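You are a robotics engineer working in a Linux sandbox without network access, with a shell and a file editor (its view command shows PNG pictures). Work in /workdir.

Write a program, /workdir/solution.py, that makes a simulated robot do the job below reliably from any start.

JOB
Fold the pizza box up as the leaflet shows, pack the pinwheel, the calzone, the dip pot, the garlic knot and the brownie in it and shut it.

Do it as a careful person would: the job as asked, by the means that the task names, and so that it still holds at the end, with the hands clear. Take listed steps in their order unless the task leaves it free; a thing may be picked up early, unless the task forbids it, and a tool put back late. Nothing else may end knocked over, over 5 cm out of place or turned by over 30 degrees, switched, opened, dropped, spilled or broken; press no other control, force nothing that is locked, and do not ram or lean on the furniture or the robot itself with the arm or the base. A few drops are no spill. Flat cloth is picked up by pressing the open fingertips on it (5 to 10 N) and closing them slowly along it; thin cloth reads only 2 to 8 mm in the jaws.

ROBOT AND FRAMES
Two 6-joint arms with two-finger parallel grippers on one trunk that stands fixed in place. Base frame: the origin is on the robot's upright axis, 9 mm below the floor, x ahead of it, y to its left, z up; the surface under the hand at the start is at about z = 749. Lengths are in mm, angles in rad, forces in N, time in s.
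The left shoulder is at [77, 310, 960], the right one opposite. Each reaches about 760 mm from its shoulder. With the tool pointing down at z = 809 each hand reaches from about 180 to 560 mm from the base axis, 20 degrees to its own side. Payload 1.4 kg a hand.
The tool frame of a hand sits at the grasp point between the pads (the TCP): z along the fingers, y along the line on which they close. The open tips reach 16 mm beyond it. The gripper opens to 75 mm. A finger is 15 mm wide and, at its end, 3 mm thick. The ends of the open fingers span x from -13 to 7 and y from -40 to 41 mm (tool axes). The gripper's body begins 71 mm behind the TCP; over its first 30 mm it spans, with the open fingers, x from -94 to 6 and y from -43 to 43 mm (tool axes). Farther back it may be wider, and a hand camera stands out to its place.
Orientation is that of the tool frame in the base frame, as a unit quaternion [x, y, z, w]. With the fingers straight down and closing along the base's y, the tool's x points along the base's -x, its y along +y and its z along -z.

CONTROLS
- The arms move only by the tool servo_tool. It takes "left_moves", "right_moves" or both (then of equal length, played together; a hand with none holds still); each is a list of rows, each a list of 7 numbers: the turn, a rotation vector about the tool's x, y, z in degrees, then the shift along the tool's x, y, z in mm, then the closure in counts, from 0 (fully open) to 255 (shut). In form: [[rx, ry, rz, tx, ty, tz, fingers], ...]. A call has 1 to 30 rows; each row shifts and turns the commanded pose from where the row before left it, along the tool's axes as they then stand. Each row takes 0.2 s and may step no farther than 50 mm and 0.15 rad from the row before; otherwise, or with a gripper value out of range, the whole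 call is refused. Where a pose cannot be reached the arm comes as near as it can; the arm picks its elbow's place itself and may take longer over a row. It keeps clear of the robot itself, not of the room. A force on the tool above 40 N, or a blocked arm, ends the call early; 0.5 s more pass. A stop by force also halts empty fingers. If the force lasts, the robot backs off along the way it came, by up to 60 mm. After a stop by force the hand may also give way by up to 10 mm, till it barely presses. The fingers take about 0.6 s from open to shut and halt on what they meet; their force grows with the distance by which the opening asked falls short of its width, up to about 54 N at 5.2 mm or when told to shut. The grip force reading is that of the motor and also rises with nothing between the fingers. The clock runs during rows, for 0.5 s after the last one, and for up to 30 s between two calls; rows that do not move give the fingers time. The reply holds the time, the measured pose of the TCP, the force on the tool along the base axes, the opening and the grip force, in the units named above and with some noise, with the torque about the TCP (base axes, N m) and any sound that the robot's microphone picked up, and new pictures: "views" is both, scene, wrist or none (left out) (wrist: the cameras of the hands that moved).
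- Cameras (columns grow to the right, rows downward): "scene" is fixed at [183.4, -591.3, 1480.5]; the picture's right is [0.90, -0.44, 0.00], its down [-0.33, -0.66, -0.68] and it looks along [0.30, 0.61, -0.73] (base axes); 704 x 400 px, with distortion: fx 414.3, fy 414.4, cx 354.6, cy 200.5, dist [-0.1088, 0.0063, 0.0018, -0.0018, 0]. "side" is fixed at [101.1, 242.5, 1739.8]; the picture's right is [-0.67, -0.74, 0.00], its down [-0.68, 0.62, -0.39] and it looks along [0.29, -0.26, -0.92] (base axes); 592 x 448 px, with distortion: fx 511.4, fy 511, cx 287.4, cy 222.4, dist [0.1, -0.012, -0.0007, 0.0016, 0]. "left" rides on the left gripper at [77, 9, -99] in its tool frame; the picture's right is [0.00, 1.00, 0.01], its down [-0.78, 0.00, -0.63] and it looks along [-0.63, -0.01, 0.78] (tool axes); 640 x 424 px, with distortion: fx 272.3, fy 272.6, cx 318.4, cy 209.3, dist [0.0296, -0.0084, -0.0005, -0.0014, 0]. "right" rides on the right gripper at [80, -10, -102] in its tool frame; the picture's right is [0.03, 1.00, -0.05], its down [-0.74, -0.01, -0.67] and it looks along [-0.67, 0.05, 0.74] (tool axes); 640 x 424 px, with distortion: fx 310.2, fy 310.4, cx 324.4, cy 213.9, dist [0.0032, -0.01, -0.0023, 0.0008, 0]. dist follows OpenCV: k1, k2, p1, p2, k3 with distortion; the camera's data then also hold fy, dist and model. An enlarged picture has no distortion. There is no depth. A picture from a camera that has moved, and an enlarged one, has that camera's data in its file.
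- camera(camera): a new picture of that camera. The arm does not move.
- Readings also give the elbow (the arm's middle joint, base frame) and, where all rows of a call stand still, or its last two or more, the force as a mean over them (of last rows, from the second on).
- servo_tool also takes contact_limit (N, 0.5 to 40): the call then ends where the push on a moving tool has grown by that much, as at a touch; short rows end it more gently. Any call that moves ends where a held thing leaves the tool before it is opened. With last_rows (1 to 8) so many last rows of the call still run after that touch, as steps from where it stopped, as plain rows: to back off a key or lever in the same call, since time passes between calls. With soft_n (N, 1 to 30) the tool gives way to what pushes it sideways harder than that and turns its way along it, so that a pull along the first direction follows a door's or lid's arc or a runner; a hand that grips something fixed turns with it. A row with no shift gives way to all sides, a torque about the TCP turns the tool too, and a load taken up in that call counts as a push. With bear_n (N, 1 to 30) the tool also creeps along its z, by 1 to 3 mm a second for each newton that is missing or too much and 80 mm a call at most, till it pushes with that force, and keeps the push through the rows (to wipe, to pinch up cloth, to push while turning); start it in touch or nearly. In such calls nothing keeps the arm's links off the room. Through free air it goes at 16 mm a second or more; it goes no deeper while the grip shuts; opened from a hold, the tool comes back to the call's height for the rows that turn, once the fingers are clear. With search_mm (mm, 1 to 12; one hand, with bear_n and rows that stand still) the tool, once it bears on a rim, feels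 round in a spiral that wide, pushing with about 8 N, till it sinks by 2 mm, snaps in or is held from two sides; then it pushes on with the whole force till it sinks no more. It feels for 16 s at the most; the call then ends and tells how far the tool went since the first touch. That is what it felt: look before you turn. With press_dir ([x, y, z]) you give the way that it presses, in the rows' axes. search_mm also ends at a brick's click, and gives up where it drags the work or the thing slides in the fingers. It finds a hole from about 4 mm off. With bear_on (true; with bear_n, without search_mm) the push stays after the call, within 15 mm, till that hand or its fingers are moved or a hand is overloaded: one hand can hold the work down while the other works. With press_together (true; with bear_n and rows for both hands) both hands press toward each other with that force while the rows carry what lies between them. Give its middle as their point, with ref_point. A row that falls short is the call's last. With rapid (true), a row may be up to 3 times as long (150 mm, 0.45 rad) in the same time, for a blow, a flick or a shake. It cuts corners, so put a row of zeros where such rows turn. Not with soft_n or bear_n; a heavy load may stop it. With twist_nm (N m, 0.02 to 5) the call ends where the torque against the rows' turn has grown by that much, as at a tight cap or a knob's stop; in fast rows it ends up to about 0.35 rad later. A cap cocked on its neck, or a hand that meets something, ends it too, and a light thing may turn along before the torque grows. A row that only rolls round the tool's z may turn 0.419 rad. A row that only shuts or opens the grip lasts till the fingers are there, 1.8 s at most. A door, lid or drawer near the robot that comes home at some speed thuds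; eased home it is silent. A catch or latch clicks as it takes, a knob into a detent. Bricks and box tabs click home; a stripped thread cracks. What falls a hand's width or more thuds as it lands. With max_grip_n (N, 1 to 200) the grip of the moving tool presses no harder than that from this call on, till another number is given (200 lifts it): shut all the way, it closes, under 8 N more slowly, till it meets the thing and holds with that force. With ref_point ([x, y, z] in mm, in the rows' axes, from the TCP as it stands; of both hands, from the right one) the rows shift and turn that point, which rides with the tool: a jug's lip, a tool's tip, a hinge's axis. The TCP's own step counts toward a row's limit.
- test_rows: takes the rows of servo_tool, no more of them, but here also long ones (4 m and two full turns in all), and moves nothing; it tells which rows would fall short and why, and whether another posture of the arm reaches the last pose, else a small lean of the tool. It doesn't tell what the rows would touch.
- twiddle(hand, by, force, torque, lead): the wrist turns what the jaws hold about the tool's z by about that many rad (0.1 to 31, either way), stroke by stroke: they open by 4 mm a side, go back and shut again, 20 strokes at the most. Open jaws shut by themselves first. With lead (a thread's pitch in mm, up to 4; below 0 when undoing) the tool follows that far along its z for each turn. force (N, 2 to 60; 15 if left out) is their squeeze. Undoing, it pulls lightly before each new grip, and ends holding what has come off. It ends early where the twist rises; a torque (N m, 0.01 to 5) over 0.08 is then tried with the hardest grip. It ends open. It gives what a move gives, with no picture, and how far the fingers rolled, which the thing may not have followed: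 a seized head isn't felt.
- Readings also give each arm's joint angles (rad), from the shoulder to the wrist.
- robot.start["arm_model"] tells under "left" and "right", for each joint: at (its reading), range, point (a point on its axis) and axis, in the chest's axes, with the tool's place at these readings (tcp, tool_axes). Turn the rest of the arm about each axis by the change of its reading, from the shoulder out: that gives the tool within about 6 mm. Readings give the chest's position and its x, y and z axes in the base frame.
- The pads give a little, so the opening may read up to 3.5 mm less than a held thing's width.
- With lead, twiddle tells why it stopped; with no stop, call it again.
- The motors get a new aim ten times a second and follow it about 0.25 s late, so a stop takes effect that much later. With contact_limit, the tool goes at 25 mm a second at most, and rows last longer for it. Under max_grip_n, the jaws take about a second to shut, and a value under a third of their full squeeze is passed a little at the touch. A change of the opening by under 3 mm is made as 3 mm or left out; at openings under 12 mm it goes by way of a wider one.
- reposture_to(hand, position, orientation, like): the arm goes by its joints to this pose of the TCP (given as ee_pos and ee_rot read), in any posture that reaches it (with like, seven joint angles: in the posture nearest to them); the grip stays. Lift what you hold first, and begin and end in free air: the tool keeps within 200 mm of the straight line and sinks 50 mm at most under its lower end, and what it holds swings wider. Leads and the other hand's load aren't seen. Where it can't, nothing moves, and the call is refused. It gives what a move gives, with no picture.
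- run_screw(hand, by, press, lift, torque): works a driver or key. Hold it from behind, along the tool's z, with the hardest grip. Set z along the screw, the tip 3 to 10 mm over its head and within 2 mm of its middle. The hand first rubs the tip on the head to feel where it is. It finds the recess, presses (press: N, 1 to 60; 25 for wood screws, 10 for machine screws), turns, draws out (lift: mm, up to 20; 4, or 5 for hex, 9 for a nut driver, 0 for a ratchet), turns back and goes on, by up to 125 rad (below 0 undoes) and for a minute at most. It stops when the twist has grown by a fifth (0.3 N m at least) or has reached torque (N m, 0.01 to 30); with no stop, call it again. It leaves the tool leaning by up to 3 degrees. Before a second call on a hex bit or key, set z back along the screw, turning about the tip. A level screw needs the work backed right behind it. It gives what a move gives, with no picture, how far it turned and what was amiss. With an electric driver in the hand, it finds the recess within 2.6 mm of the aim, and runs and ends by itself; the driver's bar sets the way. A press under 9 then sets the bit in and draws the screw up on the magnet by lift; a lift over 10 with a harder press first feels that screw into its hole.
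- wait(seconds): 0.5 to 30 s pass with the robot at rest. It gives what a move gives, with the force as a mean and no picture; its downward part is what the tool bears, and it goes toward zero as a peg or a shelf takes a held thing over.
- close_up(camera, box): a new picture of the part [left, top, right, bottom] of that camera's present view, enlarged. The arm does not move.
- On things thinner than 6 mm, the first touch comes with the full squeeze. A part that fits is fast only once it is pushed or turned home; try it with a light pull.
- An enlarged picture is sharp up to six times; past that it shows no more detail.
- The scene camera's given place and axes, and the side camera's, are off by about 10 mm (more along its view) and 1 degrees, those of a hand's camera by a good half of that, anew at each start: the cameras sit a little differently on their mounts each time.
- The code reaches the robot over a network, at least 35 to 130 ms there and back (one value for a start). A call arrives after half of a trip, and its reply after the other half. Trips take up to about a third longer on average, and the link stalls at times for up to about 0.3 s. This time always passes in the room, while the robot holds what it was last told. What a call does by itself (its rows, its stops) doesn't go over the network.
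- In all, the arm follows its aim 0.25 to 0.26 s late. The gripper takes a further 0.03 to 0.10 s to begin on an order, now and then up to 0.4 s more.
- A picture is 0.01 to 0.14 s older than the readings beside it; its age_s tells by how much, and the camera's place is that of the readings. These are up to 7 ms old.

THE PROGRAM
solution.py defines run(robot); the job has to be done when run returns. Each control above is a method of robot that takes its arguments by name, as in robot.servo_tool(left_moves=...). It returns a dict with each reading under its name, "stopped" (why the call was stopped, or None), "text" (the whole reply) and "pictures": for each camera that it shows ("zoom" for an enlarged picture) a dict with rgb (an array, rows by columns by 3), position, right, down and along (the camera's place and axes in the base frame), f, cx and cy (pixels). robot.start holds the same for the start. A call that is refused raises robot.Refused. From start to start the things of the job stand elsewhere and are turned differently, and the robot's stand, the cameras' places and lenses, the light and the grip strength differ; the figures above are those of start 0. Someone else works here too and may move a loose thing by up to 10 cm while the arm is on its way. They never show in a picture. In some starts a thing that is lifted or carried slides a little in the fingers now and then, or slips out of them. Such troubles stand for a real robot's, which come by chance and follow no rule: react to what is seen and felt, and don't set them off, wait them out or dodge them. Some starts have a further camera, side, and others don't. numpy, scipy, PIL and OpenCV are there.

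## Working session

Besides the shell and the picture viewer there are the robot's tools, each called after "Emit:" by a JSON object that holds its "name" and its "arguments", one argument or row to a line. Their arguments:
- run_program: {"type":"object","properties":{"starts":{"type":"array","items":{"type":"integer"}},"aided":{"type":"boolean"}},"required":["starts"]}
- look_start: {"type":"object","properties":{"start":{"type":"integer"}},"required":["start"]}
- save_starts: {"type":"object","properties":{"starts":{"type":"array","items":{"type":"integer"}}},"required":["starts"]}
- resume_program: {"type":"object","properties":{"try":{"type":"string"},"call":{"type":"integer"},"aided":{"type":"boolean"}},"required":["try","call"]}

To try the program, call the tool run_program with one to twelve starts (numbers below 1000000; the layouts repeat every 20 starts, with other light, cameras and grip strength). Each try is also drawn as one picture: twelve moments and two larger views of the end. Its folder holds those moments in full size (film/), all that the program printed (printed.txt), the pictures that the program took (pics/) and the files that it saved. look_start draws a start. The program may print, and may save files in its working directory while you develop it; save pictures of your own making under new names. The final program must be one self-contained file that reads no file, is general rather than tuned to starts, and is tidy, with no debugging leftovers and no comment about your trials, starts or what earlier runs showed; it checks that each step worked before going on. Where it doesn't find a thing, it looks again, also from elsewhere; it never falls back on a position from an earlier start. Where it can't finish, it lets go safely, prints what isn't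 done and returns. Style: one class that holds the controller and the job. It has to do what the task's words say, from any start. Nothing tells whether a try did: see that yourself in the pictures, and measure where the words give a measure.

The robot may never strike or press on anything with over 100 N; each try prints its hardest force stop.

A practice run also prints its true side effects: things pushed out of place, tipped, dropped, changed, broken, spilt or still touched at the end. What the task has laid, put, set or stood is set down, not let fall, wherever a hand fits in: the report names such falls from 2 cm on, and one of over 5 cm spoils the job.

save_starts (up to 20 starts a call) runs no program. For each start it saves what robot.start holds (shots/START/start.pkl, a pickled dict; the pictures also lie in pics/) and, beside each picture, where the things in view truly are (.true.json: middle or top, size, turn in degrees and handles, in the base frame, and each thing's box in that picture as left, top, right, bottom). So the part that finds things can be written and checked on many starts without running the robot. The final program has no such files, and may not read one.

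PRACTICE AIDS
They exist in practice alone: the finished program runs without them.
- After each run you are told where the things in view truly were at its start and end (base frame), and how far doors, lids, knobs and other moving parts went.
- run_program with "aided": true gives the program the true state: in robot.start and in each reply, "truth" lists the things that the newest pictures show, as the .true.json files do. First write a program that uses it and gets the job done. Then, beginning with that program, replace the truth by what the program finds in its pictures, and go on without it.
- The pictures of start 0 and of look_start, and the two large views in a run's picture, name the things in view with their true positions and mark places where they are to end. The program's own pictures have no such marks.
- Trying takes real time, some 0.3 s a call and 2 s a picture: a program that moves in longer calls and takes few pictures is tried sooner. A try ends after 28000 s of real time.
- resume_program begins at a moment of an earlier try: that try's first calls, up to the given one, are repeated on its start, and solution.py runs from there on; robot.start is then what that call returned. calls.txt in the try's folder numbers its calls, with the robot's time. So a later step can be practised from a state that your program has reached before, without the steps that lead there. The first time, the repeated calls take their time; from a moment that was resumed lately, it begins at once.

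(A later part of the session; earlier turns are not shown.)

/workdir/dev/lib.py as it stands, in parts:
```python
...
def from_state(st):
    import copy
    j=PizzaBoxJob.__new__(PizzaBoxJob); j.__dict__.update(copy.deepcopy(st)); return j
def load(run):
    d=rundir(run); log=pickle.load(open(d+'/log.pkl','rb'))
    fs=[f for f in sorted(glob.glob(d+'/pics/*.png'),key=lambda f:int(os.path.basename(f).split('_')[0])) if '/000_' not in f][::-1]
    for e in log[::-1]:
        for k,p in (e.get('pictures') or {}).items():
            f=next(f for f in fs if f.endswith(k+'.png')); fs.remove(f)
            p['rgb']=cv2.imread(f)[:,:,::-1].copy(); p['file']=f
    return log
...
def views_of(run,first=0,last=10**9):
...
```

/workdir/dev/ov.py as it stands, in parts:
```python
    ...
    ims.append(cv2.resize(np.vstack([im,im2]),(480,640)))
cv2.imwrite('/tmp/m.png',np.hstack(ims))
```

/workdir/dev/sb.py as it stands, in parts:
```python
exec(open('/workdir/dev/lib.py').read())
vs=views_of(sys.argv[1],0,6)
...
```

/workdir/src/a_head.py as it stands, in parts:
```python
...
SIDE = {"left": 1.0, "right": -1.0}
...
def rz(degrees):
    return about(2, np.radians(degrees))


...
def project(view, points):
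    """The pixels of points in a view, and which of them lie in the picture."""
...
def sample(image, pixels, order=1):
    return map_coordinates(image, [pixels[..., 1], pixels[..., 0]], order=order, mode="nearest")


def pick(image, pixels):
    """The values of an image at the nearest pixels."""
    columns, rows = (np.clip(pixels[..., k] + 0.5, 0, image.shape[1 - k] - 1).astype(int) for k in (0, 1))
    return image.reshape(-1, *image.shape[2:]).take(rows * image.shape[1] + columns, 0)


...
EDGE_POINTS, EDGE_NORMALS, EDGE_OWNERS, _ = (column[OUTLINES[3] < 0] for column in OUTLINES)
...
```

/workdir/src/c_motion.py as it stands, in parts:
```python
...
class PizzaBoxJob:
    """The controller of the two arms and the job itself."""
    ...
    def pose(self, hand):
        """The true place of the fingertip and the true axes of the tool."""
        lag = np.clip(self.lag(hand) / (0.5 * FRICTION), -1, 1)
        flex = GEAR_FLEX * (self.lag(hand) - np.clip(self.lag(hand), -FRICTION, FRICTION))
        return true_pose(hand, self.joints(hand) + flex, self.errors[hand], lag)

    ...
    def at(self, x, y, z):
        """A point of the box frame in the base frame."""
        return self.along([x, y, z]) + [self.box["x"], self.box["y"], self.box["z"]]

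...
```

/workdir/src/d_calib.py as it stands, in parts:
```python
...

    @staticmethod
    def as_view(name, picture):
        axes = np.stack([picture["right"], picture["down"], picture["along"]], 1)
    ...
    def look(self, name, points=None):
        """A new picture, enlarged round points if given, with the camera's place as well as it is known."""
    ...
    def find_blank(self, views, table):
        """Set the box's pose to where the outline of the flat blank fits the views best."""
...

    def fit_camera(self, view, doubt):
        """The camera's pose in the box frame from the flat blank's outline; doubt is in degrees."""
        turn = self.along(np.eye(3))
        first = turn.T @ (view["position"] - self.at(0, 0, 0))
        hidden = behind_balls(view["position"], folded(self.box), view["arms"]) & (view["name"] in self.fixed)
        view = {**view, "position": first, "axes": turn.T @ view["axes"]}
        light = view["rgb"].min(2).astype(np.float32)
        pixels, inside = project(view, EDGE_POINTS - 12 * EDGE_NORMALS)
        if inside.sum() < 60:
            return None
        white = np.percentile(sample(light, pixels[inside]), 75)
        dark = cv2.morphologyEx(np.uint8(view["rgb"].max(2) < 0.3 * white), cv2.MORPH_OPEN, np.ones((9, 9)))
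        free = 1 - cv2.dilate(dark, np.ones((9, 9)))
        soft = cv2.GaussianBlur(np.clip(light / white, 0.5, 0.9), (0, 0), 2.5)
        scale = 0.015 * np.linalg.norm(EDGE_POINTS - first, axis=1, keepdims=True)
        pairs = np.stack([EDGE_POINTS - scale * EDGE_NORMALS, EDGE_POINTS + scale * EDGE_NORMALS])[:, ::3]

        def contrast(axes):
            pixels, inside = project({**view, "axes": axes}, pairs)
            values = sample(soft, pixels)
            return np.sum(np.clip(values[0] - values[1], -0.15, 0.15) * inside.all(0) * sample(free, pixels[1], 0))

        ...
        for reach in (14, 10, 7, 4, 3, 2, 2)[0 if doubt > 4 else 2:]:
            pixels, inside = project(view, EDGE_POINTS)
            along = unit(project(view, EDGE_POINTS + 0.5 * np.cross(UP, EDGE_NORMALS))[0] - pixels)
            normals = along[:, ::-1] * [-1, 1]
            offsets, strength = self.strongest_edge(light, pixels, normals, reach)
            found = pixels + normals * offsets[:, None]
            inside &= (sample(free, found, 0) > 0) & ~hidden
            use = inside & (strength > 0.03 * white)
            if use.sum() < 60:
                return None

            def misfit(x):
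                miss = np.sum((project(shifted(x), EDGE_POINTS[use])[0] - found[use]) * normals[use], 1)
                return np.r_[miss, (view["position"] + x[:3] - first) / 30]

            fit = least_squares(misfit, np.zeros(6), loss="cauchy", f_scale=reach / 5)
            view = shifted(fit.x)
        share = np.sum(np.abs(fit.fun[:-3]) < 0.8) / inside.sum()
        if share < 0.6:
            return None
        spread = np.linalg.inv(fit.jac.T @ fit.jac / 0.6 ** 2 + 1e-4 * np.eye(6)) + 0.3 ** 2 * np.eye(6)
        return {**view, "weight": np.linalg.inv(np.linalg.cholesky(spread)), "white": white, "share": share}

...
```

View /tmp/scene.png

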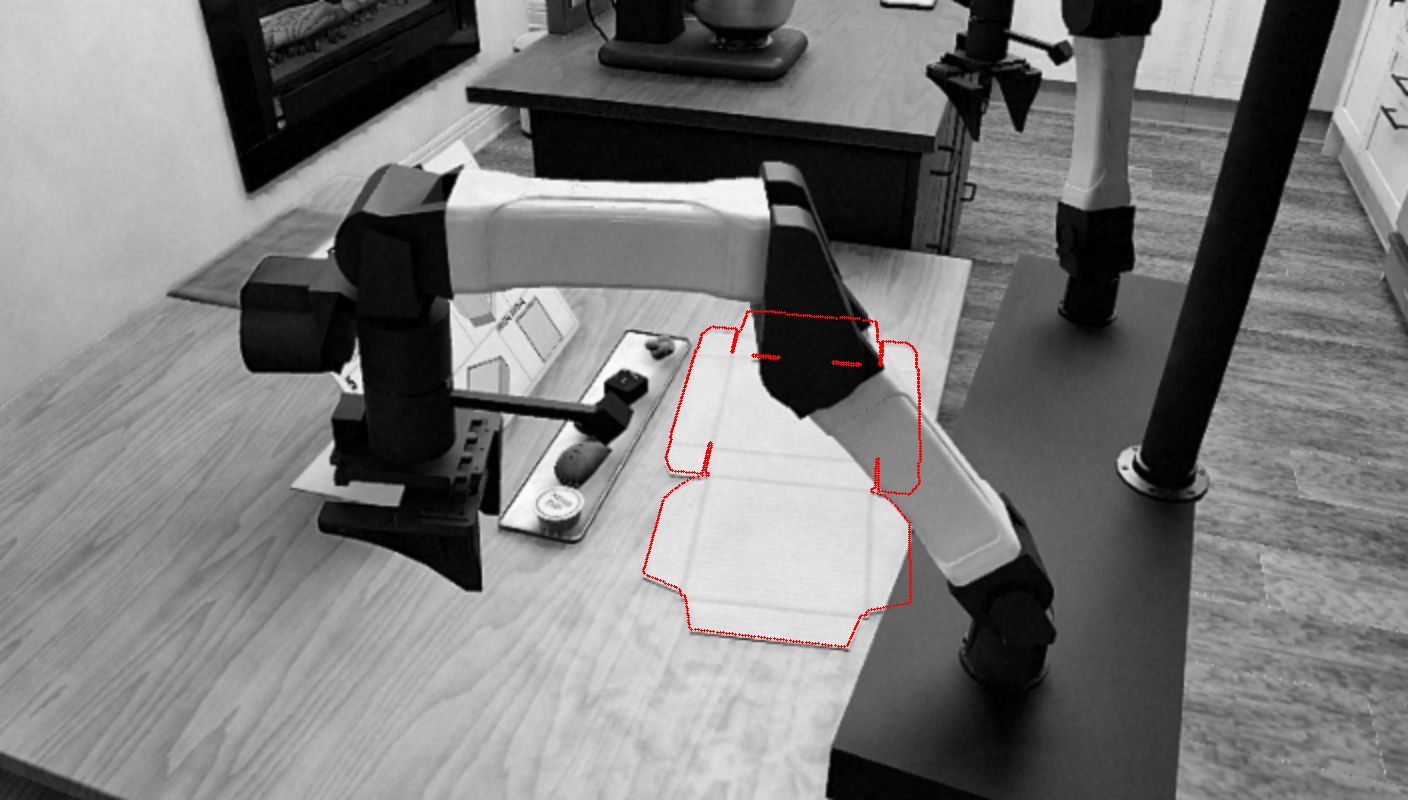

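```bash
cd /workdir && cat src/c_motion.py
```

```text
class Trouble(Exception):
    """A step could not be done as planned."""


class PizzaBoxJob:
    """The controller of the two arms and the job itself."""

    def __init__(self, robot):
        self.robot = robot
        self.reading = robot.start
        self.heard = ""
        self.opening = {hand: OPEN for hand in SIDE}
        self.command = {hand: chain(hand, self.joints(hand))[:2] for hand in SIDE}
        self.errors = {hand: unpack_errors(np.zeros(ERROR_COUNT)) for hand in SIDE}
        self.friction = {hand: FRICTION.copy() for hand in SIDE}
        self.bias = {hand: np.zeros(6) for hand in SIDE}
        self.fixed, self.mount = {}, {}
        for name, picture in robot.start["pictures"].items():
            view = self.as_view(name, picture)
            if name in SIDE:
                tip, axes = self.command[name]
                self.mount[name] = (axes.T @ (view["position"] - tip), axes.T @ view["axes"])
            else:
                self.fixed[name] = view
        self.box = dict.fromkeys([*PANELS, *PLACE], 0.0)
        self.blocks = {"plate": PLATE, "trunk": TRUNK}
        self.table_edge = None
        self.reserved, self.guesses = [], ()
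        self.white = {name: np.full(3, 215.0) for name in robot.start["pictures"]}
        self.food = {}
        self.random = np.random.default_rng(0)

    # ------------------------------------------------------------------ moving

    def joints(self, hand):
        """The motors' angles, sharpened by the finer reading of the tool's place."""
        j, s = self.reading[hand + "_joint angles"], -SIDE[hand]
        q = np.array([s * j[0], j[1], j[3], j[4], s * (j[5] - np.pi / 2), s * j[6]])
        axes = chain(hand, q)[1]
        fine = inverse(hand, self.reading[hand + "_ee_pos"] + axes @ TIP, axes)
        return fine if np.max(np.abs(fine - q)) < 0.02 else q

    def width(self, hand):
        return self.reading[hand + "_gripper_width"]

    def lag(self, hand):
        """How far each motor is from its command."""
        return self.joints(hand) - inverse(hand, *self.command[hand])

    def pose(self, hand):
        """The true place of the fingertip and the true axes of the tool."""
        lag = np.clip(self.lag(hand) / (0.5 * FRICTION), -1, 1)
        flex = GEAR_FLEX * (self.lag(hand) - np.clip(self.lag(hand), -FRICTION, FRICTION))
        return true_pose(hand, self.joints(hand) + flex, self.errors[hand], lag)

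    def motor_angles(self, hand, tip, axes):
        """What the motors read when the fingertip truly has this pose."""
        lean = turned(self.errors[hand]["lean"])
        q = inverse(hand, (tip - shoulder(hand)) @ lean + shoulder(hand), lean.T @ axes)
        return q - reading_error(hand, q, self.errors[hand])

    def rows(self, poses):
        """The rows of one call that lead the hands from their commands through poses of the fingertips."""
        moves = {hand + "_moves": [] for hand in poses}
        for hand, way in poses.items():
            closure = int(round(255 * (1 - self.opening[hand] / OPEN)))
            for (p0, r0), (p1, r1) in zip([self.command[hand], *way], way[:ROWS]):
                row = [*np.degrees(turn_of(r0.T @ r1)), *(r0.T @ (p1 - r1 @ TIP - p0) + TIP)]
                moves[hand + "_moves"].append([*map(float, row), closure])
        return moves

    def reachable(self, poses):
        """Commanded poses in steps that rows can take, drawn back a little where the robot would meet itself."""
        for _ in range(6):
            poses = {hand: between(self.command[hand], way, 46, 0.145) for hand, way in poses.items()}
            count = max(map(len, poses.values()))
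            poses = {hand: way + way[-1:] * (count - len(way)) for hand, way in poses.items()}
            verdict = self.robot.test_rows(**self.rows(poses))["text"]
            shorts = re.findall(r"(\w+) hand would fall short: row ([\d, ]+)\(row \d+: (.*?);", verdict)
            if not shorts:
                return poses
            self.note("SHORT", verdict[:110], np.int32(np.degrees(inverse(shorts[0][0], *poses[shorts[0][0]][int(shorts[0][1].split(",")[0]) - 1]))))
            for hand, numbers, reason in shorts:
                away = 4 * SIDE[hand] * ALONG if "other arm" in reason else 4 * ACROSS + 2 * UP
                spots = np.array([poses[hand][int(number) - 1][0] for number in numbers.split(",")])
                poses[hand] = [(tip + away * (np.linalg.norm(spots - tip, axis=1).min() < 6), axes) for tip, axes in poses[hand]]
        raise Trouble(reason)

    def play(self, tracks, squeeze=200):
        """Send lists of commanded joint angles, one entry a row, to one or both arms."""
        reach = LOWER - [0, 0, 0.12, 0, 0, 0]
        poses = {hand: [chain(hand, np.clip(q, reach, UPPER))[:2] for q in tracks[hand]] for hand in tracks}
        while any(poses.values()):
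            poses, done = self.reachable(poses), ROWS
            self.reading = self.robot.servo_tool(**self.rows(poses), max_grip_n=squeeze)
            self.command.update({hand: way[:done][-1] for hand, way in poses.items()})
            self.heard += "".join(re.findall(r"heard:.*", self.reading["text"]))
            stopped = self.reading["stopped"] or "".join(re.findall(r".*out of reach", self.reading["text"]))
            if stopped:
                self.command = {hand: chain(hand, self.joints(hand))[:2] for hand in SIDE}
                if self.reading["stopped"] and "left the tool" not in stopped:
                    raise Trouble(stopped)
                done = int(re.search(r"\d+", stopped + " 1")[0])
            poses = {hand: way[done:] for hand, way in poses.items()}

    def settle(self, hand):
        """Give a free arm its command outright, so that later rows count from a known pose."""
        tip, axes = self.command[hand]
        with suppress(self.robot.Refused):
            self.reading = self.robot.reposture_to(
                hand=hand, position=(tip - axes @ TIP).tolist(), orientation=Rotation.from_matrix(axes).as_quat().tolist(),
                like=[float(angle) for angle in self.reading[hand + "_joint angles"]])

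    def astray(self, hand):
        """Whether a free arm is too far from its command: the robot drops the command when a hold ends."""
        return np.any(np.abs(self.lag(hand)) > 1.3 * FRICTION + 0.04)

    def lead(self, hand, q, way):
        """What a command needs beyond q for joints that move that way (-1 to 1) to get there."""
        friction = self.friction[hand].copy()
        friction[1] *= 0.3 + 0.075 * abs(gravity_torques(hand, q)[1])
        return friction * way + self.bias[hand]

    def track(self, hand, stops, step, rest):
        """Commands that take the fingertip through stops: place, axes and perhaps force and torque."""
        q0, way, track = self.joints(hand), np.zeros(6), []
        for tip, axes, *load in between(self.pose(hand), stops, step, min(0.12, step / 100)):
            q = self.motor_angles(hand, tip, axes)
            way = np.clip(way + (q - q0) / np.radians(0.15), -1, 1)
            track.append(q + self.lead(hand, q, way) + overreach(hand, q, *load))
            q0 = q
        return track + (track[-1:] or [inverse(hand, *self.command[hand])]) * rest

    def move(self, hand, *stops, step=20, rest=0, squeeze=200):
        self.play({hand: self.track(hand, stops, step, rest)}, squeeze)

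    def insist(self, hand, stops, step, most, squeeze=200, hold=None):
        """Push through stops one by one, aiming up to most farther where the hand falls behind.

        If the other hand is on the work at the stop hold, the stops follow it. It resists being dragged
        if it bears on the work, and pushes back if it only stands behind it.
        """
        other, extra, resist = OTHER[hand], NONE, NONE
        anchor = self.pose(other)

        def drift():
            return (self.pose(other)[0] - anchor[0]) * [1, 1, 0]

        for tip, axes, force, torque in stops:
            tracks = {hand: self.track(hand, [(tip + drift() + extra, axes, force, torque)], step, 0)}
            if hold and not hold[2].any():
                tracks[other] = self.track(other, [(*anchor, force * [-0.6, -0.6, 0])], 44, 0)[-1:]
            elif hold and np.linalg.norm(drift()) > 3:
                resist = capped(resist - 1.5 * drift(), 30)
                tracks[other] = self.track(other, [(hold[0] + resist, *hold[1:])], 44, 0)[-1:]
            self.play(tracks, squeeze)
            self.note("   insist", np.int32(np.round(np.r_[(tip + drift() - self.pose(hand)[0]) @ rz(self.box["yaw"]), np.linalg.norm(drift())])))
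            if np.linalg.norm(drift()) > 30:
                raise Trouble("the box slides away")
            extra = capped(extra + 0.6 * (tip + drift() - self.pose(hand)[0]), most)

    def glide(self, hand, tips, axes, corrections=0):
        """Lead a free hand exactly through places: a joint that goes on the same way keeps the lead that it has."""
        for count, tip in enumerate([*tips, *tips[-1:] * corrections]):
            if count >= len(tips) and np.linalg.norm(self.pose(hand)[0] - tip) < 2:
                break
            goal = self.motor_angles(hand, tip, axes)
            lack = goal - self.motor_angles(hand, *self.pose(hand))
            turning = (lack * (self.lag(hand) + self.bias[hand]) > 0) & (np.abs(lack) > 0.003)
            lead = np.where(turning, self.lead(hand, goal, 0.7 * np.sign(lack)), -self.lag(hand))
            self.play({hand: [self.joints(hand) + lack * share + lead for share in (0.5, 1)]}, GENTLE)
            self.note("   insist", np.int32(np.round(self.pose(hand)[0] - tip)))

    def surroundings(self, hand, tips, axes, width, load=(), apart=()):
        """How far the arm is from itself, the robot's plate, the tray and the leaflet at these poses."""
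        q = self.motor_angles(hand, tips, axes)
        balls = arm_balls(hand, tips, axes, width)
        lower, upper = balls[..., :-UPPER_ARM, :], balls[..., -UPPER_ARM:, :]
        gaps = [block_gaps(lower, block).min(-1) for name, block in self.blocks.items() if name not in apart]
        camera = np.linalg.norm(upper[..., :3] - (tips + axes @ (BODY_BALLS[-1, :3] - TIP))[..., None, :], axis=-1)
        as_read = block_gaps(hand_balls(*chain(hand, q + overreach(hand, q, *load))[:2], width + 10), PLATE)
        return np.min([*gaps, as_read.min(-1) - 2, camera.min(-1) - 66], 0)

    def room(self, hand, tips, axes, *more, **named):
        """As surroundings, and also from the limits of its joints."""
        q = self.motor_angles(hand, tips, axes)
        limits = np.minimum(150 * slack(q) - 7, 60 * (q[..., 2] - LOWER[2]))
        return np.minimum(self.surroundings(hand, tips, axes, *more, **named), limits)

    def clearance(self, hand, tips, axes, width, other=None):
        """As surroundings, and also from the table, the box and the other arm in its present or a given pose."""
        balls, shapes = arm_balls(hand, tips, axes, width), [panel_frames({**self.box, **guess}) for guess in [{}, *self.guesses]]
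        others = arm_balls(OTHER[hand], *(other or self.pose(OTHER[hand]))[:2], self.opening[OTHER[hand]])
        gaps = [panel_gaps(balls, frames, name) for frames in shapes for name in PANELS
                if frames is shapes[0] or not np.allclose(frames[name][0], shapes[0][name][0])]
        gaps += [ball_gaps(balls, others), balls[..., 2] - balls[..., 3] - self.box["z"] - 25]
        return np.minimum(np.min(gaps, (0, -1)), self.surroundings(hand, tips, axes, width))

    def free_way(self, hand, goal, other=None):
        """Poses that lead to goal along a straight line of the joints, bent round what is in the way."""
        start, width = self.pose(hand), max(self.opening[hand], self.width(hand))
        q0, q1 = inverse(hand, *start), inverse(hand, *goal[:2])
        count = int(max(np.linalg.norm(goal[0] - start[0]) / 28, np.max(np.abs(q1 - q0)) / 0.115)) + 3
        tips, turns, _, _ = chain(hand, np.linspace(q0, q1, count))
        tips[:, 2] = np.maximum(tips[:, 2], min(start[0][2], goal[0][2]))
        share = np.linspace(0, 1, count)[1:-1, None]
        arches = np.sin(np.pi * share) ** 0.6 * np.c_[1 - share, share]
        ends = self.clearance(hand, tips[[0, -1]], turns[[0, -1]], width, other)
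        wanted = np.minimum(np.min(ends + 7 * count * np.c_[share, 1 - share] - 7, 1), 26)
        bulges = np.array([0, 40, 80, 140])[:, None, None] * np.array([UP, UP])
        for spread in (70, 90, 50, 90, 50, 30, 90, 50, 30, 20):
            q = self.motor_angles(hand, tips[1:-1] + arches @ bulges, turns[1:-1] + 0 * bulges[:, :1, None])
            q = inverse(hand, tips[1:-1] + arches @ bulges, turns[1:-1]) + np.clip(q, LOWER + 0.04, UPPER - 0.04) - q
            ways = chain(hand, q)[:2]
            gaps = self.clearance(hand, *ways, width, other)
            lacks = np.maximum(wanted - gaps, 0)
            best = np.argmin(np.sum(lacks ** 2, 1) + np.linalg.norm(bulges, axis=(1, 2)) / 2)
            if lacks[best].max() < 7:
                break
            bulges = bulges[best] + self.random.normal(0, spread, (24, 2, 3)) * (np.arange(24) > 0)[:, None, None]
        if np.any((lacks[best] > 10) & (gaps[best] < 3)):
            raise Trouble(f"the {hand} arm has no free way")
        return [*zip(ways[0][best], ways[1][best]), goal[:2]]

    def swing(self, goals, rest=0, squeeze=200):
        """Take one or both hands to poses through free air; where their ways cross, one after the other."""
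        def balls(hand, *poses):
            return np.concatenate([arm_balls(hand, *pose[:2], OPEN) for pose in poses])

        def go(ways):
            self.play({hand: self.track(hand, way, 44, rest) for hand, way in ways.items()}, squeeze)

        for hand in filter(self.astray, SIDE):
            self.command[hand] = chain(hand, self.joints(hand))[:2]
            self.settle(hand)
        gaps = {hand: ball_gaps(balls(hand, goal), balls(OTHER[hand], self.pose(OTHER[hand]))).min()
                for hand, goal in goals.items()}
        order = sorted(goals, key=gaps.get, reverse=True)
        if len(goals) > 1 and min(gaps.values()) > 25:
            ways = {hand: self.free_way(hand, goal, goals[OTHER[hand]]) for hand, goal in goals.items()}
            if ball_gaps(*(balls(hand, *way[::-2]) for hand, way in ways.items())).min() > 20:
                return go(ways)
        if gaps[order[0]] < 20:
            self.play({OTHER[order[0]]: self.track(OTHER[order[0]], self.free_way(OTHER[order[0]], self.parking(OTHER[order[0]])), 44, 0)})
        for hand in order:
            go({hand: self.free_way(hand, goals[hand])})

    def parking(self, hand):
        """A pose to the side in which the arm hides little of the table from the scene camera."""
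        table = np.array([(x, y, 760.0) for x in range(200, 600, 40) for y in range(-350, 351, 50)])
        poses = [(np.array([x, y * SIDE[hand], 990.0]), facing(180 + turn * SIDE[hand]))
                 for x, y, turn in ((230, 520, 40), (130, 560, 60), (330, 500, 30), (400, 450, 20))]
        return min(poses, key=lambda pose: behind_balls(self.fixed["scene"]["position"], table,
                                                        arm_balls(hand, *pose, OPEN)).sum() // 8)

    def park(self, *hands):
        self.swing({hand: self.parking(hand) for hand in hands})

    def at(self, x, y, z):
        """A point of the box frame in the base frame."""
        return self.along([x, y, z]) + [self.box["x"], self.box["y"], self.box["z"]]

    def along(self, vector):
        """A direction or axes of the box frame in the base frame."""
        return rz(self.box["yaw"]) @ np.asarray(vector, float)

    def local(self, point):
        """A point of the base frame in the box frame."""
        return (point - self.at(0, 0, 0)) @ rz(self.box["yaw"])

    def placed(self, stops):
        """Stops of the box frame in the base frame."""
        return [(self.at(*tip), *map(self.along, rest)) for tip, *rest in stops]

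    def approach(self, routine):
        """Swing the hands to where they begin a routine."""
        firsts = openers(routine)
        self.opening.update({hand: part["opening"] for hand, part in firsts.items()})
        self.swing({hand: self.placed(part["stops"])[0] for hand, part in firsts.items()})

    def perform(self, routine):
        last = {}
        for part in routine:
            hand, stops = part["hand"], self.placed(part["stops"])
            self.opening[hand], last[hand] = part["opening"], stops[-1] if stops else last[hand]
            if part["firm"]:
                self.insist(hand, stops, part["step"], part["firm"], hold=last.get(OTHER[hand]))
            else:
                self.move(hand, *stops, step=part["step"], rest=part["rest"], squeeze=part["squeeze"])
            self.tr(part)
```

```bash
cd /workdir && cat > dev/sb2.py <<'E'
import glob
src=open('/workdir/dev/lib.py').read()
exec(src)
import inspect,textwrap
s=open('/workdir/src/d_calib.py').read(); s=s[s.index('    def fit_camera'):s.index('    @staticmethod\n    def strongest_edge')]
s=s.replace("            if use.sum() < 60:","            print(reach,inside.sum(),use.sum(),white,view['position']-first); global L; L=dict(locals())\n            if use.sum() < 60:").replace("        if share < 0.6:","        print('share',share); L=dict(locals())\n        if share < 0.6:")
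exec(textwrap.dedent(s)); PizzaBoxJob.fit_camera=fit_camera
v=views_of(sys.argv[1],0,3)[0]; j=v['job']; j.find_blank([v],745.); j.fit_camera(v,3)
K=4; im=cv2.resize(v['rgb'][...,::-1],None,fx=K,fy=K,interpolation=cv2.INTER_CUBIC)
px=project(L['view'],EDGE_POINTS)[0]
for p,f,i,u in zip(px,L['found'],L['inside'],L['use']):
    cv2.circle(im,tuple(np.int32((p+.5)*K)),1,(0,0,255) if i else (255,0,0),-1)
    if u: cv2.circle(im,tuple(np.int32((f+.5)*K)),1,(0,160,0),-1)
lo=np.int32(np.maximum(px.min(0)-15,0)*K); hi=np.int32((px.max(0)+15)*K)
cv2.imwrite('/tmp/m.png',im[lo[1]:hi[1],lo[0]:hi[0]])
E
python3 dev/sb2.py 073_start40
```

```text
7 330 110 224.95956 [0. 0. 0.]
4 330 106 224.95956 [ 92.23 -21.92 102.51]
3 330 98 224.95956 [ 46.67 -58.   146.24]
2 330 84 224.95956 [  17.61 -102.54  178.14]
2 330 82 224.95956 [  19.68 -100.83  169.28]
share 0.1303030303030303
```

View /tmp/m.png

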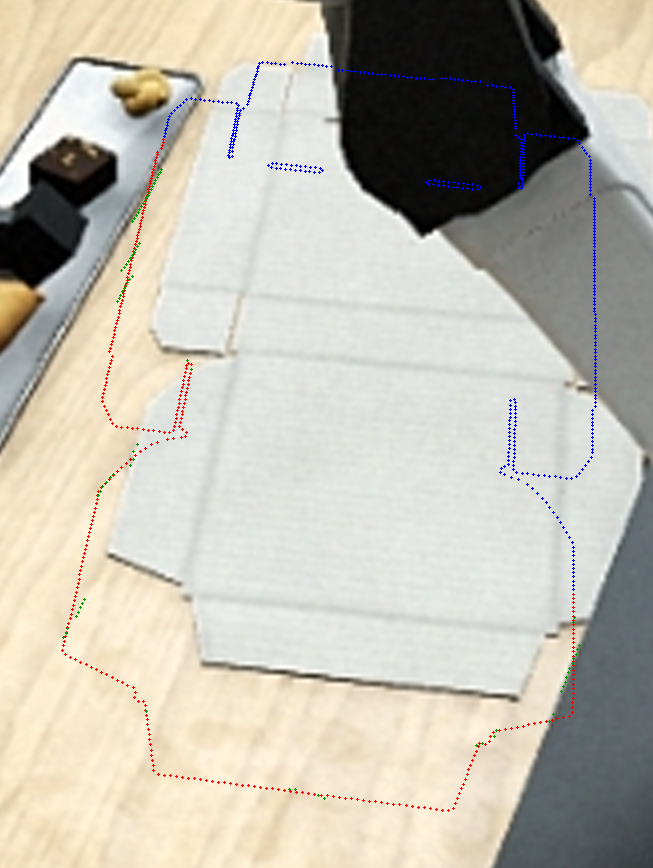

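```bash
cd /workdir && cat > dev/calreg.py <<'E'
exec(open('/workdir/dev/lib.py').read())
import time
cache='/tmp/calviews.pkl'
if not os.path.exists(cache):
    data={}
    for d in sorted(glob.glob('/workdir/runs/0[5-9]*')):
        r=os.path.basename(d)
        if r<'054' or not os.path.exists(d+'/log.pkl') or 'adjusted' not in open(d+'/notes.txt').read() or any(k.split('_')[1]==r.split('_')[1] for k in data): continue
        n=int(re.search(r'\[(\d+) \d+s\] adjusted',open(d+'/notes.txt').read())[1])
        log=pickle.load(open(d+'/log.pkl','rb')); out=[]
        fs=[f for f in sorted(glob.glob(d+'/pics/*.png'),key=lambda f:int(os.path.basename(f).split('_')[0])) if '/000_' not in f]
        for e in log:
            if e['n']>n: break
            for k,p in (e.get('pictures') or {}).items():
                f=next(f for f in fs if f.endswith(k+'.png')); fs.remove(f); out.append((k,p,f,e['state'],e['n']))
        data[r]=out
    pickle.dump(data,open(cache,'wb'))
data=pickle.load(open(cache,'rb'))
def view_of(k,p,f,st,n):
    j=from_state(st); p={**p,'rgb':cv2.imread(f)[:,:,::-1].copy()}
    class R:
        def camera(s,camera): return {'pictures':{camera:p}}
    j.robot=R(); return j,j.look(k)
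if __name__=='__main__':
  t=time.time()
  for r,out in data.items():
    o=[]
    for e in out:
        if e[0]=='zoom' or (e[0] in SIDE)!=(sys.argv[1]=='hands'): continue
        j,v=view_of(*e)
        if e[0] in SIDE:
            if j.pose(e[0])[0][2]>950: o.append('|'); continue
            s=j.fit_camera(v,9); o.append('%d'%(100*s['share']) if s else '--')
        else:
            sc=j.find_blank([v],745.); o.append('%s %.2f'%(e[0],sc))
            for doubt in (0,3):
                s=j.fit_camera(v,doubt); o.append('%d'%(100*s['share']) if s else '--')
    print(r,*o,flush=True)
  print(time.time()-t)
E
python3 dev/calreg.py fixed; python3 dev/calreg.py hands
```

```text
054_start1 scene 0.67 99 99 side 0.69 100 100
054_start10 scene 0.68 97 97 side 0.71 100 100
054_start15 scene 0.56 98 98 side 0.61 100 100
054_start5 scene 0.70 98 98 side 0.72 100 100
054_start8 scene 0.68 99 99 side 0.53 85 85
056_start12 scene 0.41 83 83 side 0.59 96 96
056_start16 scene 0.66 95 95 side 0.58 99 99
056_start2 scene 0.61 98 98 side 0.66 99 99
056_start3 scene 0.58 92 92 side 0.64 98 98
059_start11 scene 0.72 99 99 side 0.71 100 100
059_start13 scene 0.59 97 97 side 0.68 99 99
059_start19 scene 0.43 100 100 side 0.68 100 100
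059_start6 scene 0.62 99 99 side 0.70 99 99
062_start0 scene 0.70 100 100 side 0.61 99 99
062_start14 scene 0.59 94 94 side 0.49 99 99
062_start18 scene 0.63 96 96 side 0.70 100 100
062_start4 scene 0.72 95 95 side 0.71 99 99
062_start7 scene 0.72 96 96 side 0.71 99 99
062_start9 scene 0.65 97 97 side 0.68 98 98
070_start21 scene 0.72 96 96 side 0.71 98 98
070_start25 scene 0.52 99 99 side 0.71 99 99
070_start27 scene 0.73 99 99 side 0.69 99 99
070_start28 scene 0.72 96 96 side 0.66 97 97
070_start29 scene 0.57 99 99 side 0.66 98 98
070_start31 scene 0.67 97 97 side 0.72 100 100
070_start34 scene 0.63 92 92 side 0.47 92 92
070_start35 scene 0.73 99 99 side 0.62 100 100
070_start36 scene 0.55 95 95 side 0.70 99 99
070_start37 scene 0.55 100 100 side 0.64 100 100
070_start38 scene 0.45 93 93 side 0.72 99 99
070_start39 scene 0.53 94 94 side 0.71 100 100
073_start40 scene 0.30 85 -- side 0.62 97 97
073_start41 scene 0.70 99 99 side 0.69 99 99
073_start42 scene 0.67 97 97 side 0.70 99 99
073_start43 scene 0.69 97 97 side 0.64 99 99
073_start44 scene 0.67 97 97 side 0.74 100 100
073_start46 scene 0.72 99 99 side 0.65 99 99
073_start50 scene 0.71 99 99 side 0.72 99 99
073_start52 scene 0.51 87 87 side 0.67 99 99
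073_start53 scene 0.34 93 93 side 0.70 99 99
073_start57 scene 0.72 96 96 side 0.69 98 98
073_start59 scene 0.55 79 79 side 0.70 99 99
49.386722803115845
054_start1 | 99 100 98 99 99 99 98 99 -- 100 97 100 | 98 100 98 99 100 -- 100 99 98 98 99 99
054_start10 | 95 99 97 99 97 98 98 99 98 99 -- 99 | 99 96 100 99 96 99 91 100 100 99 100 98
054_start15 | 87 91 100 -- -- 100 -- 97 -- 96 98 97 | 97 -- 99 100 -- 100 100 95 95 99 92 64
054_start5 | 99 98 100 99 100 99 99 99 99 99 98 99 | 100 98 99 100 99 99 98 100 99 98 97 98
054_start8 | 100 99 96 93 98 99 89 91 99 98 96 95 | 100 99 100 98 100 91 99 99 99 98 96 95
056_start12 | 100 98 100 99 100 99 99 95 94 94 93 99 | 98 99 98 -- 95 99 86 98 87 99 98 98
056_start16 | 99 98 91 90 96 96 99 -- 99 93 97 88 | -- 90 100 85 92 -- 88 97 91 97 93 93
056_start2 | 93 99 93 -- 99 99 94 -- 99 92 95 94 | 100 98 100 99 100 98 99 -- 94 98 98 95
056_start3 | -- 99 94 -- 98 98 97 -- 93 -- -- 94 | -- 100 99 99 100 92 88 97 92 98 98 98
059_start11 | 100 94 99 100 96 99 99 99 92 90 97 99 | 92 99 99 99 95 99 97 100 98 98 99 99
059_start13 | 97 99 99 98 96 94 99 96 100 95 96 99 | 100 -- 100 95 99 99 97 99 99 96 98 98
059_start19 | 99 100 98 99 98 99 99 100 98 97 100 99 | 99 99 100 100 99 99 100 100 97 99 97 97
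059_start6 | 99 91 99 98 96 99 99 92 91 90 99 83 | 100 99 99 100 99 100 97 98 93 98 98 97
062_start0 | 98 91 90 100 99 99 99 99 99 99 99 96 | 99 100 99 95 99 96 81 97 96 99 93 96
062_start14 | 99 -- 93 99 99 100 95 99 90 93 98 94 | 100 -- 100 98 99 99 92 79 89 97 91 98
062_start18 | 100 93 99 99 96 97 99 98 99 100 97 97 | 99 99 100 100 95 99 99 99 97 98 96 99
062_start4 | 99 100 100 98 100 99 100 100 99 100 98 97 | 99 99 98 100 100 99 99 99 99 100 98 99
062_start7 | 99 99 89 95 99 100 98 98 97 95 99 99 | 98 99 100 100 99 99 99 99 96 98 97 97
062_start9 | 98 95 94 96 98 90 96 81 87 98 99 99 | 100 93 95 95 96 98 100 97 99 98 97 89
070_start21 | 93 98 99 98 90 96 99 97 99 95 99 100 | 97 100 99 98 99 98 99 100 100 98 95 98
070_start25 | 97 100 99 98 100 97 99 100 98 95 96 99 | 97 99 99 92 97 97 92 99 98 93 98 97
070_start27 | 87 94 -- 100 99 95 93 94 98 100 97 95 | 81 99 99 94 99 98 99 100 98 99 96 98
070_start28 | 99 99 100 98 92 83 98 99 94 98 97 96 | 88 99 100 99 95 99 99 -- 100 99 92 97
070_start29 | 99 99 99 100 99 100 96 91 96 100 100 92 | 100 87 99 99 100 97 98 100 99 98 60 99
070_start31 | 90 97 97 99 95 99 94 99 92 93 99 97 | 77 92 99 79 99 99 97 97 95 97 100 97
070_start34 | 99 95 -- 98 99 100 93 99 92 89 96 91 | 100 100 100 99 99 99 99 87 -- 95 89 99
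070_start35 | 99 99 99 99 98 97 95 98 94 92 99 96 | 98 100 100 99 99 99 99 96 97 96 93 96
070_start36 | 98 99 87 99 90 96 98 99 93 99 96 95 | -- 100 99 91 98 94 99 97 99 96 98 93
070_start37 | 97 90 98 78 -- 99 99 100 99 98 100 97 | 100 99 99 98 88 99 80 92 92 -- 83 94
070_start38 | 100 92 94 100 95 98 93 99 99 100 99 98 | 92 100 97 99 100 99 98 99 97 99 98 99
070_start39 | 98 99 99 99 92 95 98 98 -- -- 95 96 | 100 -- 99 100 100 -- 100 100 99 99 98 99
073_start40 | 86 -- 99 98 -- 95 99 98 98 -- -- 99 | 100 99 91 98 99 -- 100 98 99 98 97 100
073_start41 | 96 -- 95 -- 92 -- 98 88 90 -- 88 91 | 100 -- 100 100 99 99 100 99 99 98 97 99
073_start42 | 95 99 92 91 94 90 98 98 93 91 84 95 | 100 94 99 99 98 95 97 93 98 97 99 97
073_start43 | 99 96 91 99 99 100 99 100 98 91 97 97 | 100 100 99 100 98 87 91 91 92 96 98 97
073_start44 | 85 94 99 98 93 97 100 96 98 98 98 89 | 100 99 97 96 100 99 100 99 98 98 99 97
073_start46 | 99 99 100 97 99 99 98 95 92 90 87 99 | 98 100 100 99 98 99 94 98 94 95 93 98
073_start50 | 100 97 99 95 99 99 98 99 99 99 97 99 | 87 92 99 99 95 99 93 99 99 97 98 93
073_start52 | 96 97 -- 95 86 99 99 94 97 -- 91 97 | 98 98 100 99 99 99 98 100 -- 99 99 99
073_start53 | 98 91 99 97 92 93 97 100 95 94 91 94 | 99 94 95 99 81 94 98 98 98 98 98 97
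073_start57 | 98 100 100 99 99 99 99 99 93 97 96 99 | 98 98 99 99 100 99 100 98 97 99 96 98
073_start59 | 93 99 98 99 88 96 93 87 96 92 89 97 | 99 99 99 100 99 96 100 99 97 98 99 98
311.38130807876587
```

```bash
cd /workdir && cat > dev/calreg2.py <<'E'
__name__='x'; exec(open('/workdir/dev/calreg.py').read())
def scores(view,table,k,mask):
    cell = 4.0
    xs, ys = np.arange(-150, 950, cell), np.arange(-800, 900, cell)
    grid = np.stack([*np.meshgrid(xs, ys, indexing="ij"), np.full((len(xs), len(ys)), table)], -1)
    pixels, inside = project(view, grid)
    if mask: inside&=cv2.erode(np.uint8(pick(view['free'],pixels)>0),np.ones((3,3)))>0
    rgb=view['rgb'].astype(np.float32)+40
    plan = sample(np.log(rgb.min(2))-k*np.log(rgb[...,0]/rgb[...,2]), pixels)
    plan = cv2.GaussianBlur(plan, (0, 0), 1.2)
    slope = np.stack(np.gradient(plan), -1)
    slope = np.float32(slope / (np.linalg.norm(slope, axis=-1, keepdims=True) + 0.02) * inside[..., None]); out=[]
    for yaw in np.arange(-60, 60.1, 1.5):
        r = rz(yaw)[:2, :2]
        cells = np.round(EDGE_POINTS[:, :2] @ r.T / cell).astype(int)
        low = cells.min(0)
        pattern = np.zeros((*(cells.max(0) - low + 1), 2), np.float32)
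        np.add.at(pattern, tuple((cells - low).T), -EDGE_NORMALS[:, :2] @ r.T)
        _, score, _, (j, i) = cv2.minMaxLoc(cv2.matchTemplate(slope, pattern, cv2.TM_CCORR))
        out.append((score/len(EDGE_POINTS),xs[i - low[0]],ys[j - low[1]],yaw))
    b=max(out); return b[0],max(o[0] for o in out if np.hypot(o[1]-b[1],o[2]-b[2])>25 or abs(o[3]-b[3])>6)
for r in '073_start40 073_start53 056_start12 059_start19 070_start38 073_start52 073_start59'.split():
    j,v=view_of(*data[r][0]); print(r,*['%.2f/%.2f'%scores(v,745.,k,m) for k,m in ((0,0),(0,1),(1,1),(2,1))],flush=True)
import textwrap
s=open('/workdir/src/d_calib.py').read(); s0=s[s.index('    def fit_camera'):s.index('    @staticmethod\n    def strongest_edge')]
for new in ('np.clip(light / white, 0.5, 0.9) - np.clip(np.log((view["rgb"][..., 0] + np.float32(25)) / (view["rgb"][..., 2] + np.float32(25))),-.1,.5)','np.clip(light / white, 0.5, 1.0)*.3 - np.clip(np.log((view["rgb"][..., 0] + np.float32(25)) / (view["rgb"][..., 2] + np.float32(25))),-.1,.5)'):
  exec(textwrap.dedent(s0.replace('np.clip(light / white, 0.5, 0.9)',new))); PizzaBoxJob.fit_camera=fit_camera
  for r in '054_start15 056_start3 070_start39 073_start40 073_start41'.split():
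    o=[]
    for e in data[r]:
        if e[0] not in SIDE: continue
        j,v=view_of(*e)
        if j.pose(e[0])[0][2]>950: o.append('|'); continue
        s=j.fit_camera(v,9); o.append('%d'%(100*s['share']) if s else '--')
    print(r,*o,flush=True)
E
python3 dev/calreg2.py
```

```text
073_start40 0.30/0.28 0.24/0.18 0.28/0.20 0.30/0.22
073_start53 0.34/0.27 0.32/0.25 0.35/0.26 0.36/0.25
056_start12 0.41/0.34 0.32/0.26 0.34/0.26 0.35/0.26
059_start19 0.44/0.27 0.35/0.23 0.37/0.22 0.38/0.24
070_start38 0.45/0.36 0.45/0.28 0.50/0.27 0.52/0.29
073_start52 0.51/0.31 0.51/0.31 0.53/0.34 0.54/0.36
073_start59 0.55/0.31 0.49/0.31 0.50/0.32 0.51/0.25
054_start15 | 87 91 100 -- 100 100 100 97 94 96 98 97 | 97 98 99 100 -- 100 100 95 95 99 92 93
056_start3 | -- 99 94 99 98 98 97 95 93 96 94 94 | 99 100 99 99 100 92 88 97 92 98 98 98
070_start39 | 98 99 99 99 92 95 98 -- 98 -- 95 96 | 100 98 99 100 100 100 100 100 99 99 98 99
073_start40 | 86 -- 99 98 95 95 99 98 98 89 83 99 | 100 99 91 98 99 -- 100 98 99 98 97 100
073_start41 | 96 97 95 -- -- 93 98 88 90 91 88 91 | 100 -- 100 100 99 99 100 99 99 98 97 99
054_start15 | 87 91 100 -- 100 100 100 97 94 96 98 97 | 97 98 99 100 -- 100 100 95 95 99 92 61
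056_start3 | -- 99 94 99 98 98 97 95 93 96 94 94 | 99 100 99 99 100 92 88 97 92 98 98 98
070_start39 | 98 99 99 99 92 95 98 -- 98 -- 95 96 | 100 98 99 100 100 100 100 100 99 99 98 99
073_start40 | 86 -- 99 98 95 95 99 98 98 89 83 99 | 100 99 91 98 99 -- 100 98 99 98 97 100
073_start41 | 96 97 95 80 92 93 98 88 90 91 88 91 | 100 98 100 100 99 99 100 99 99 98 97 99
```

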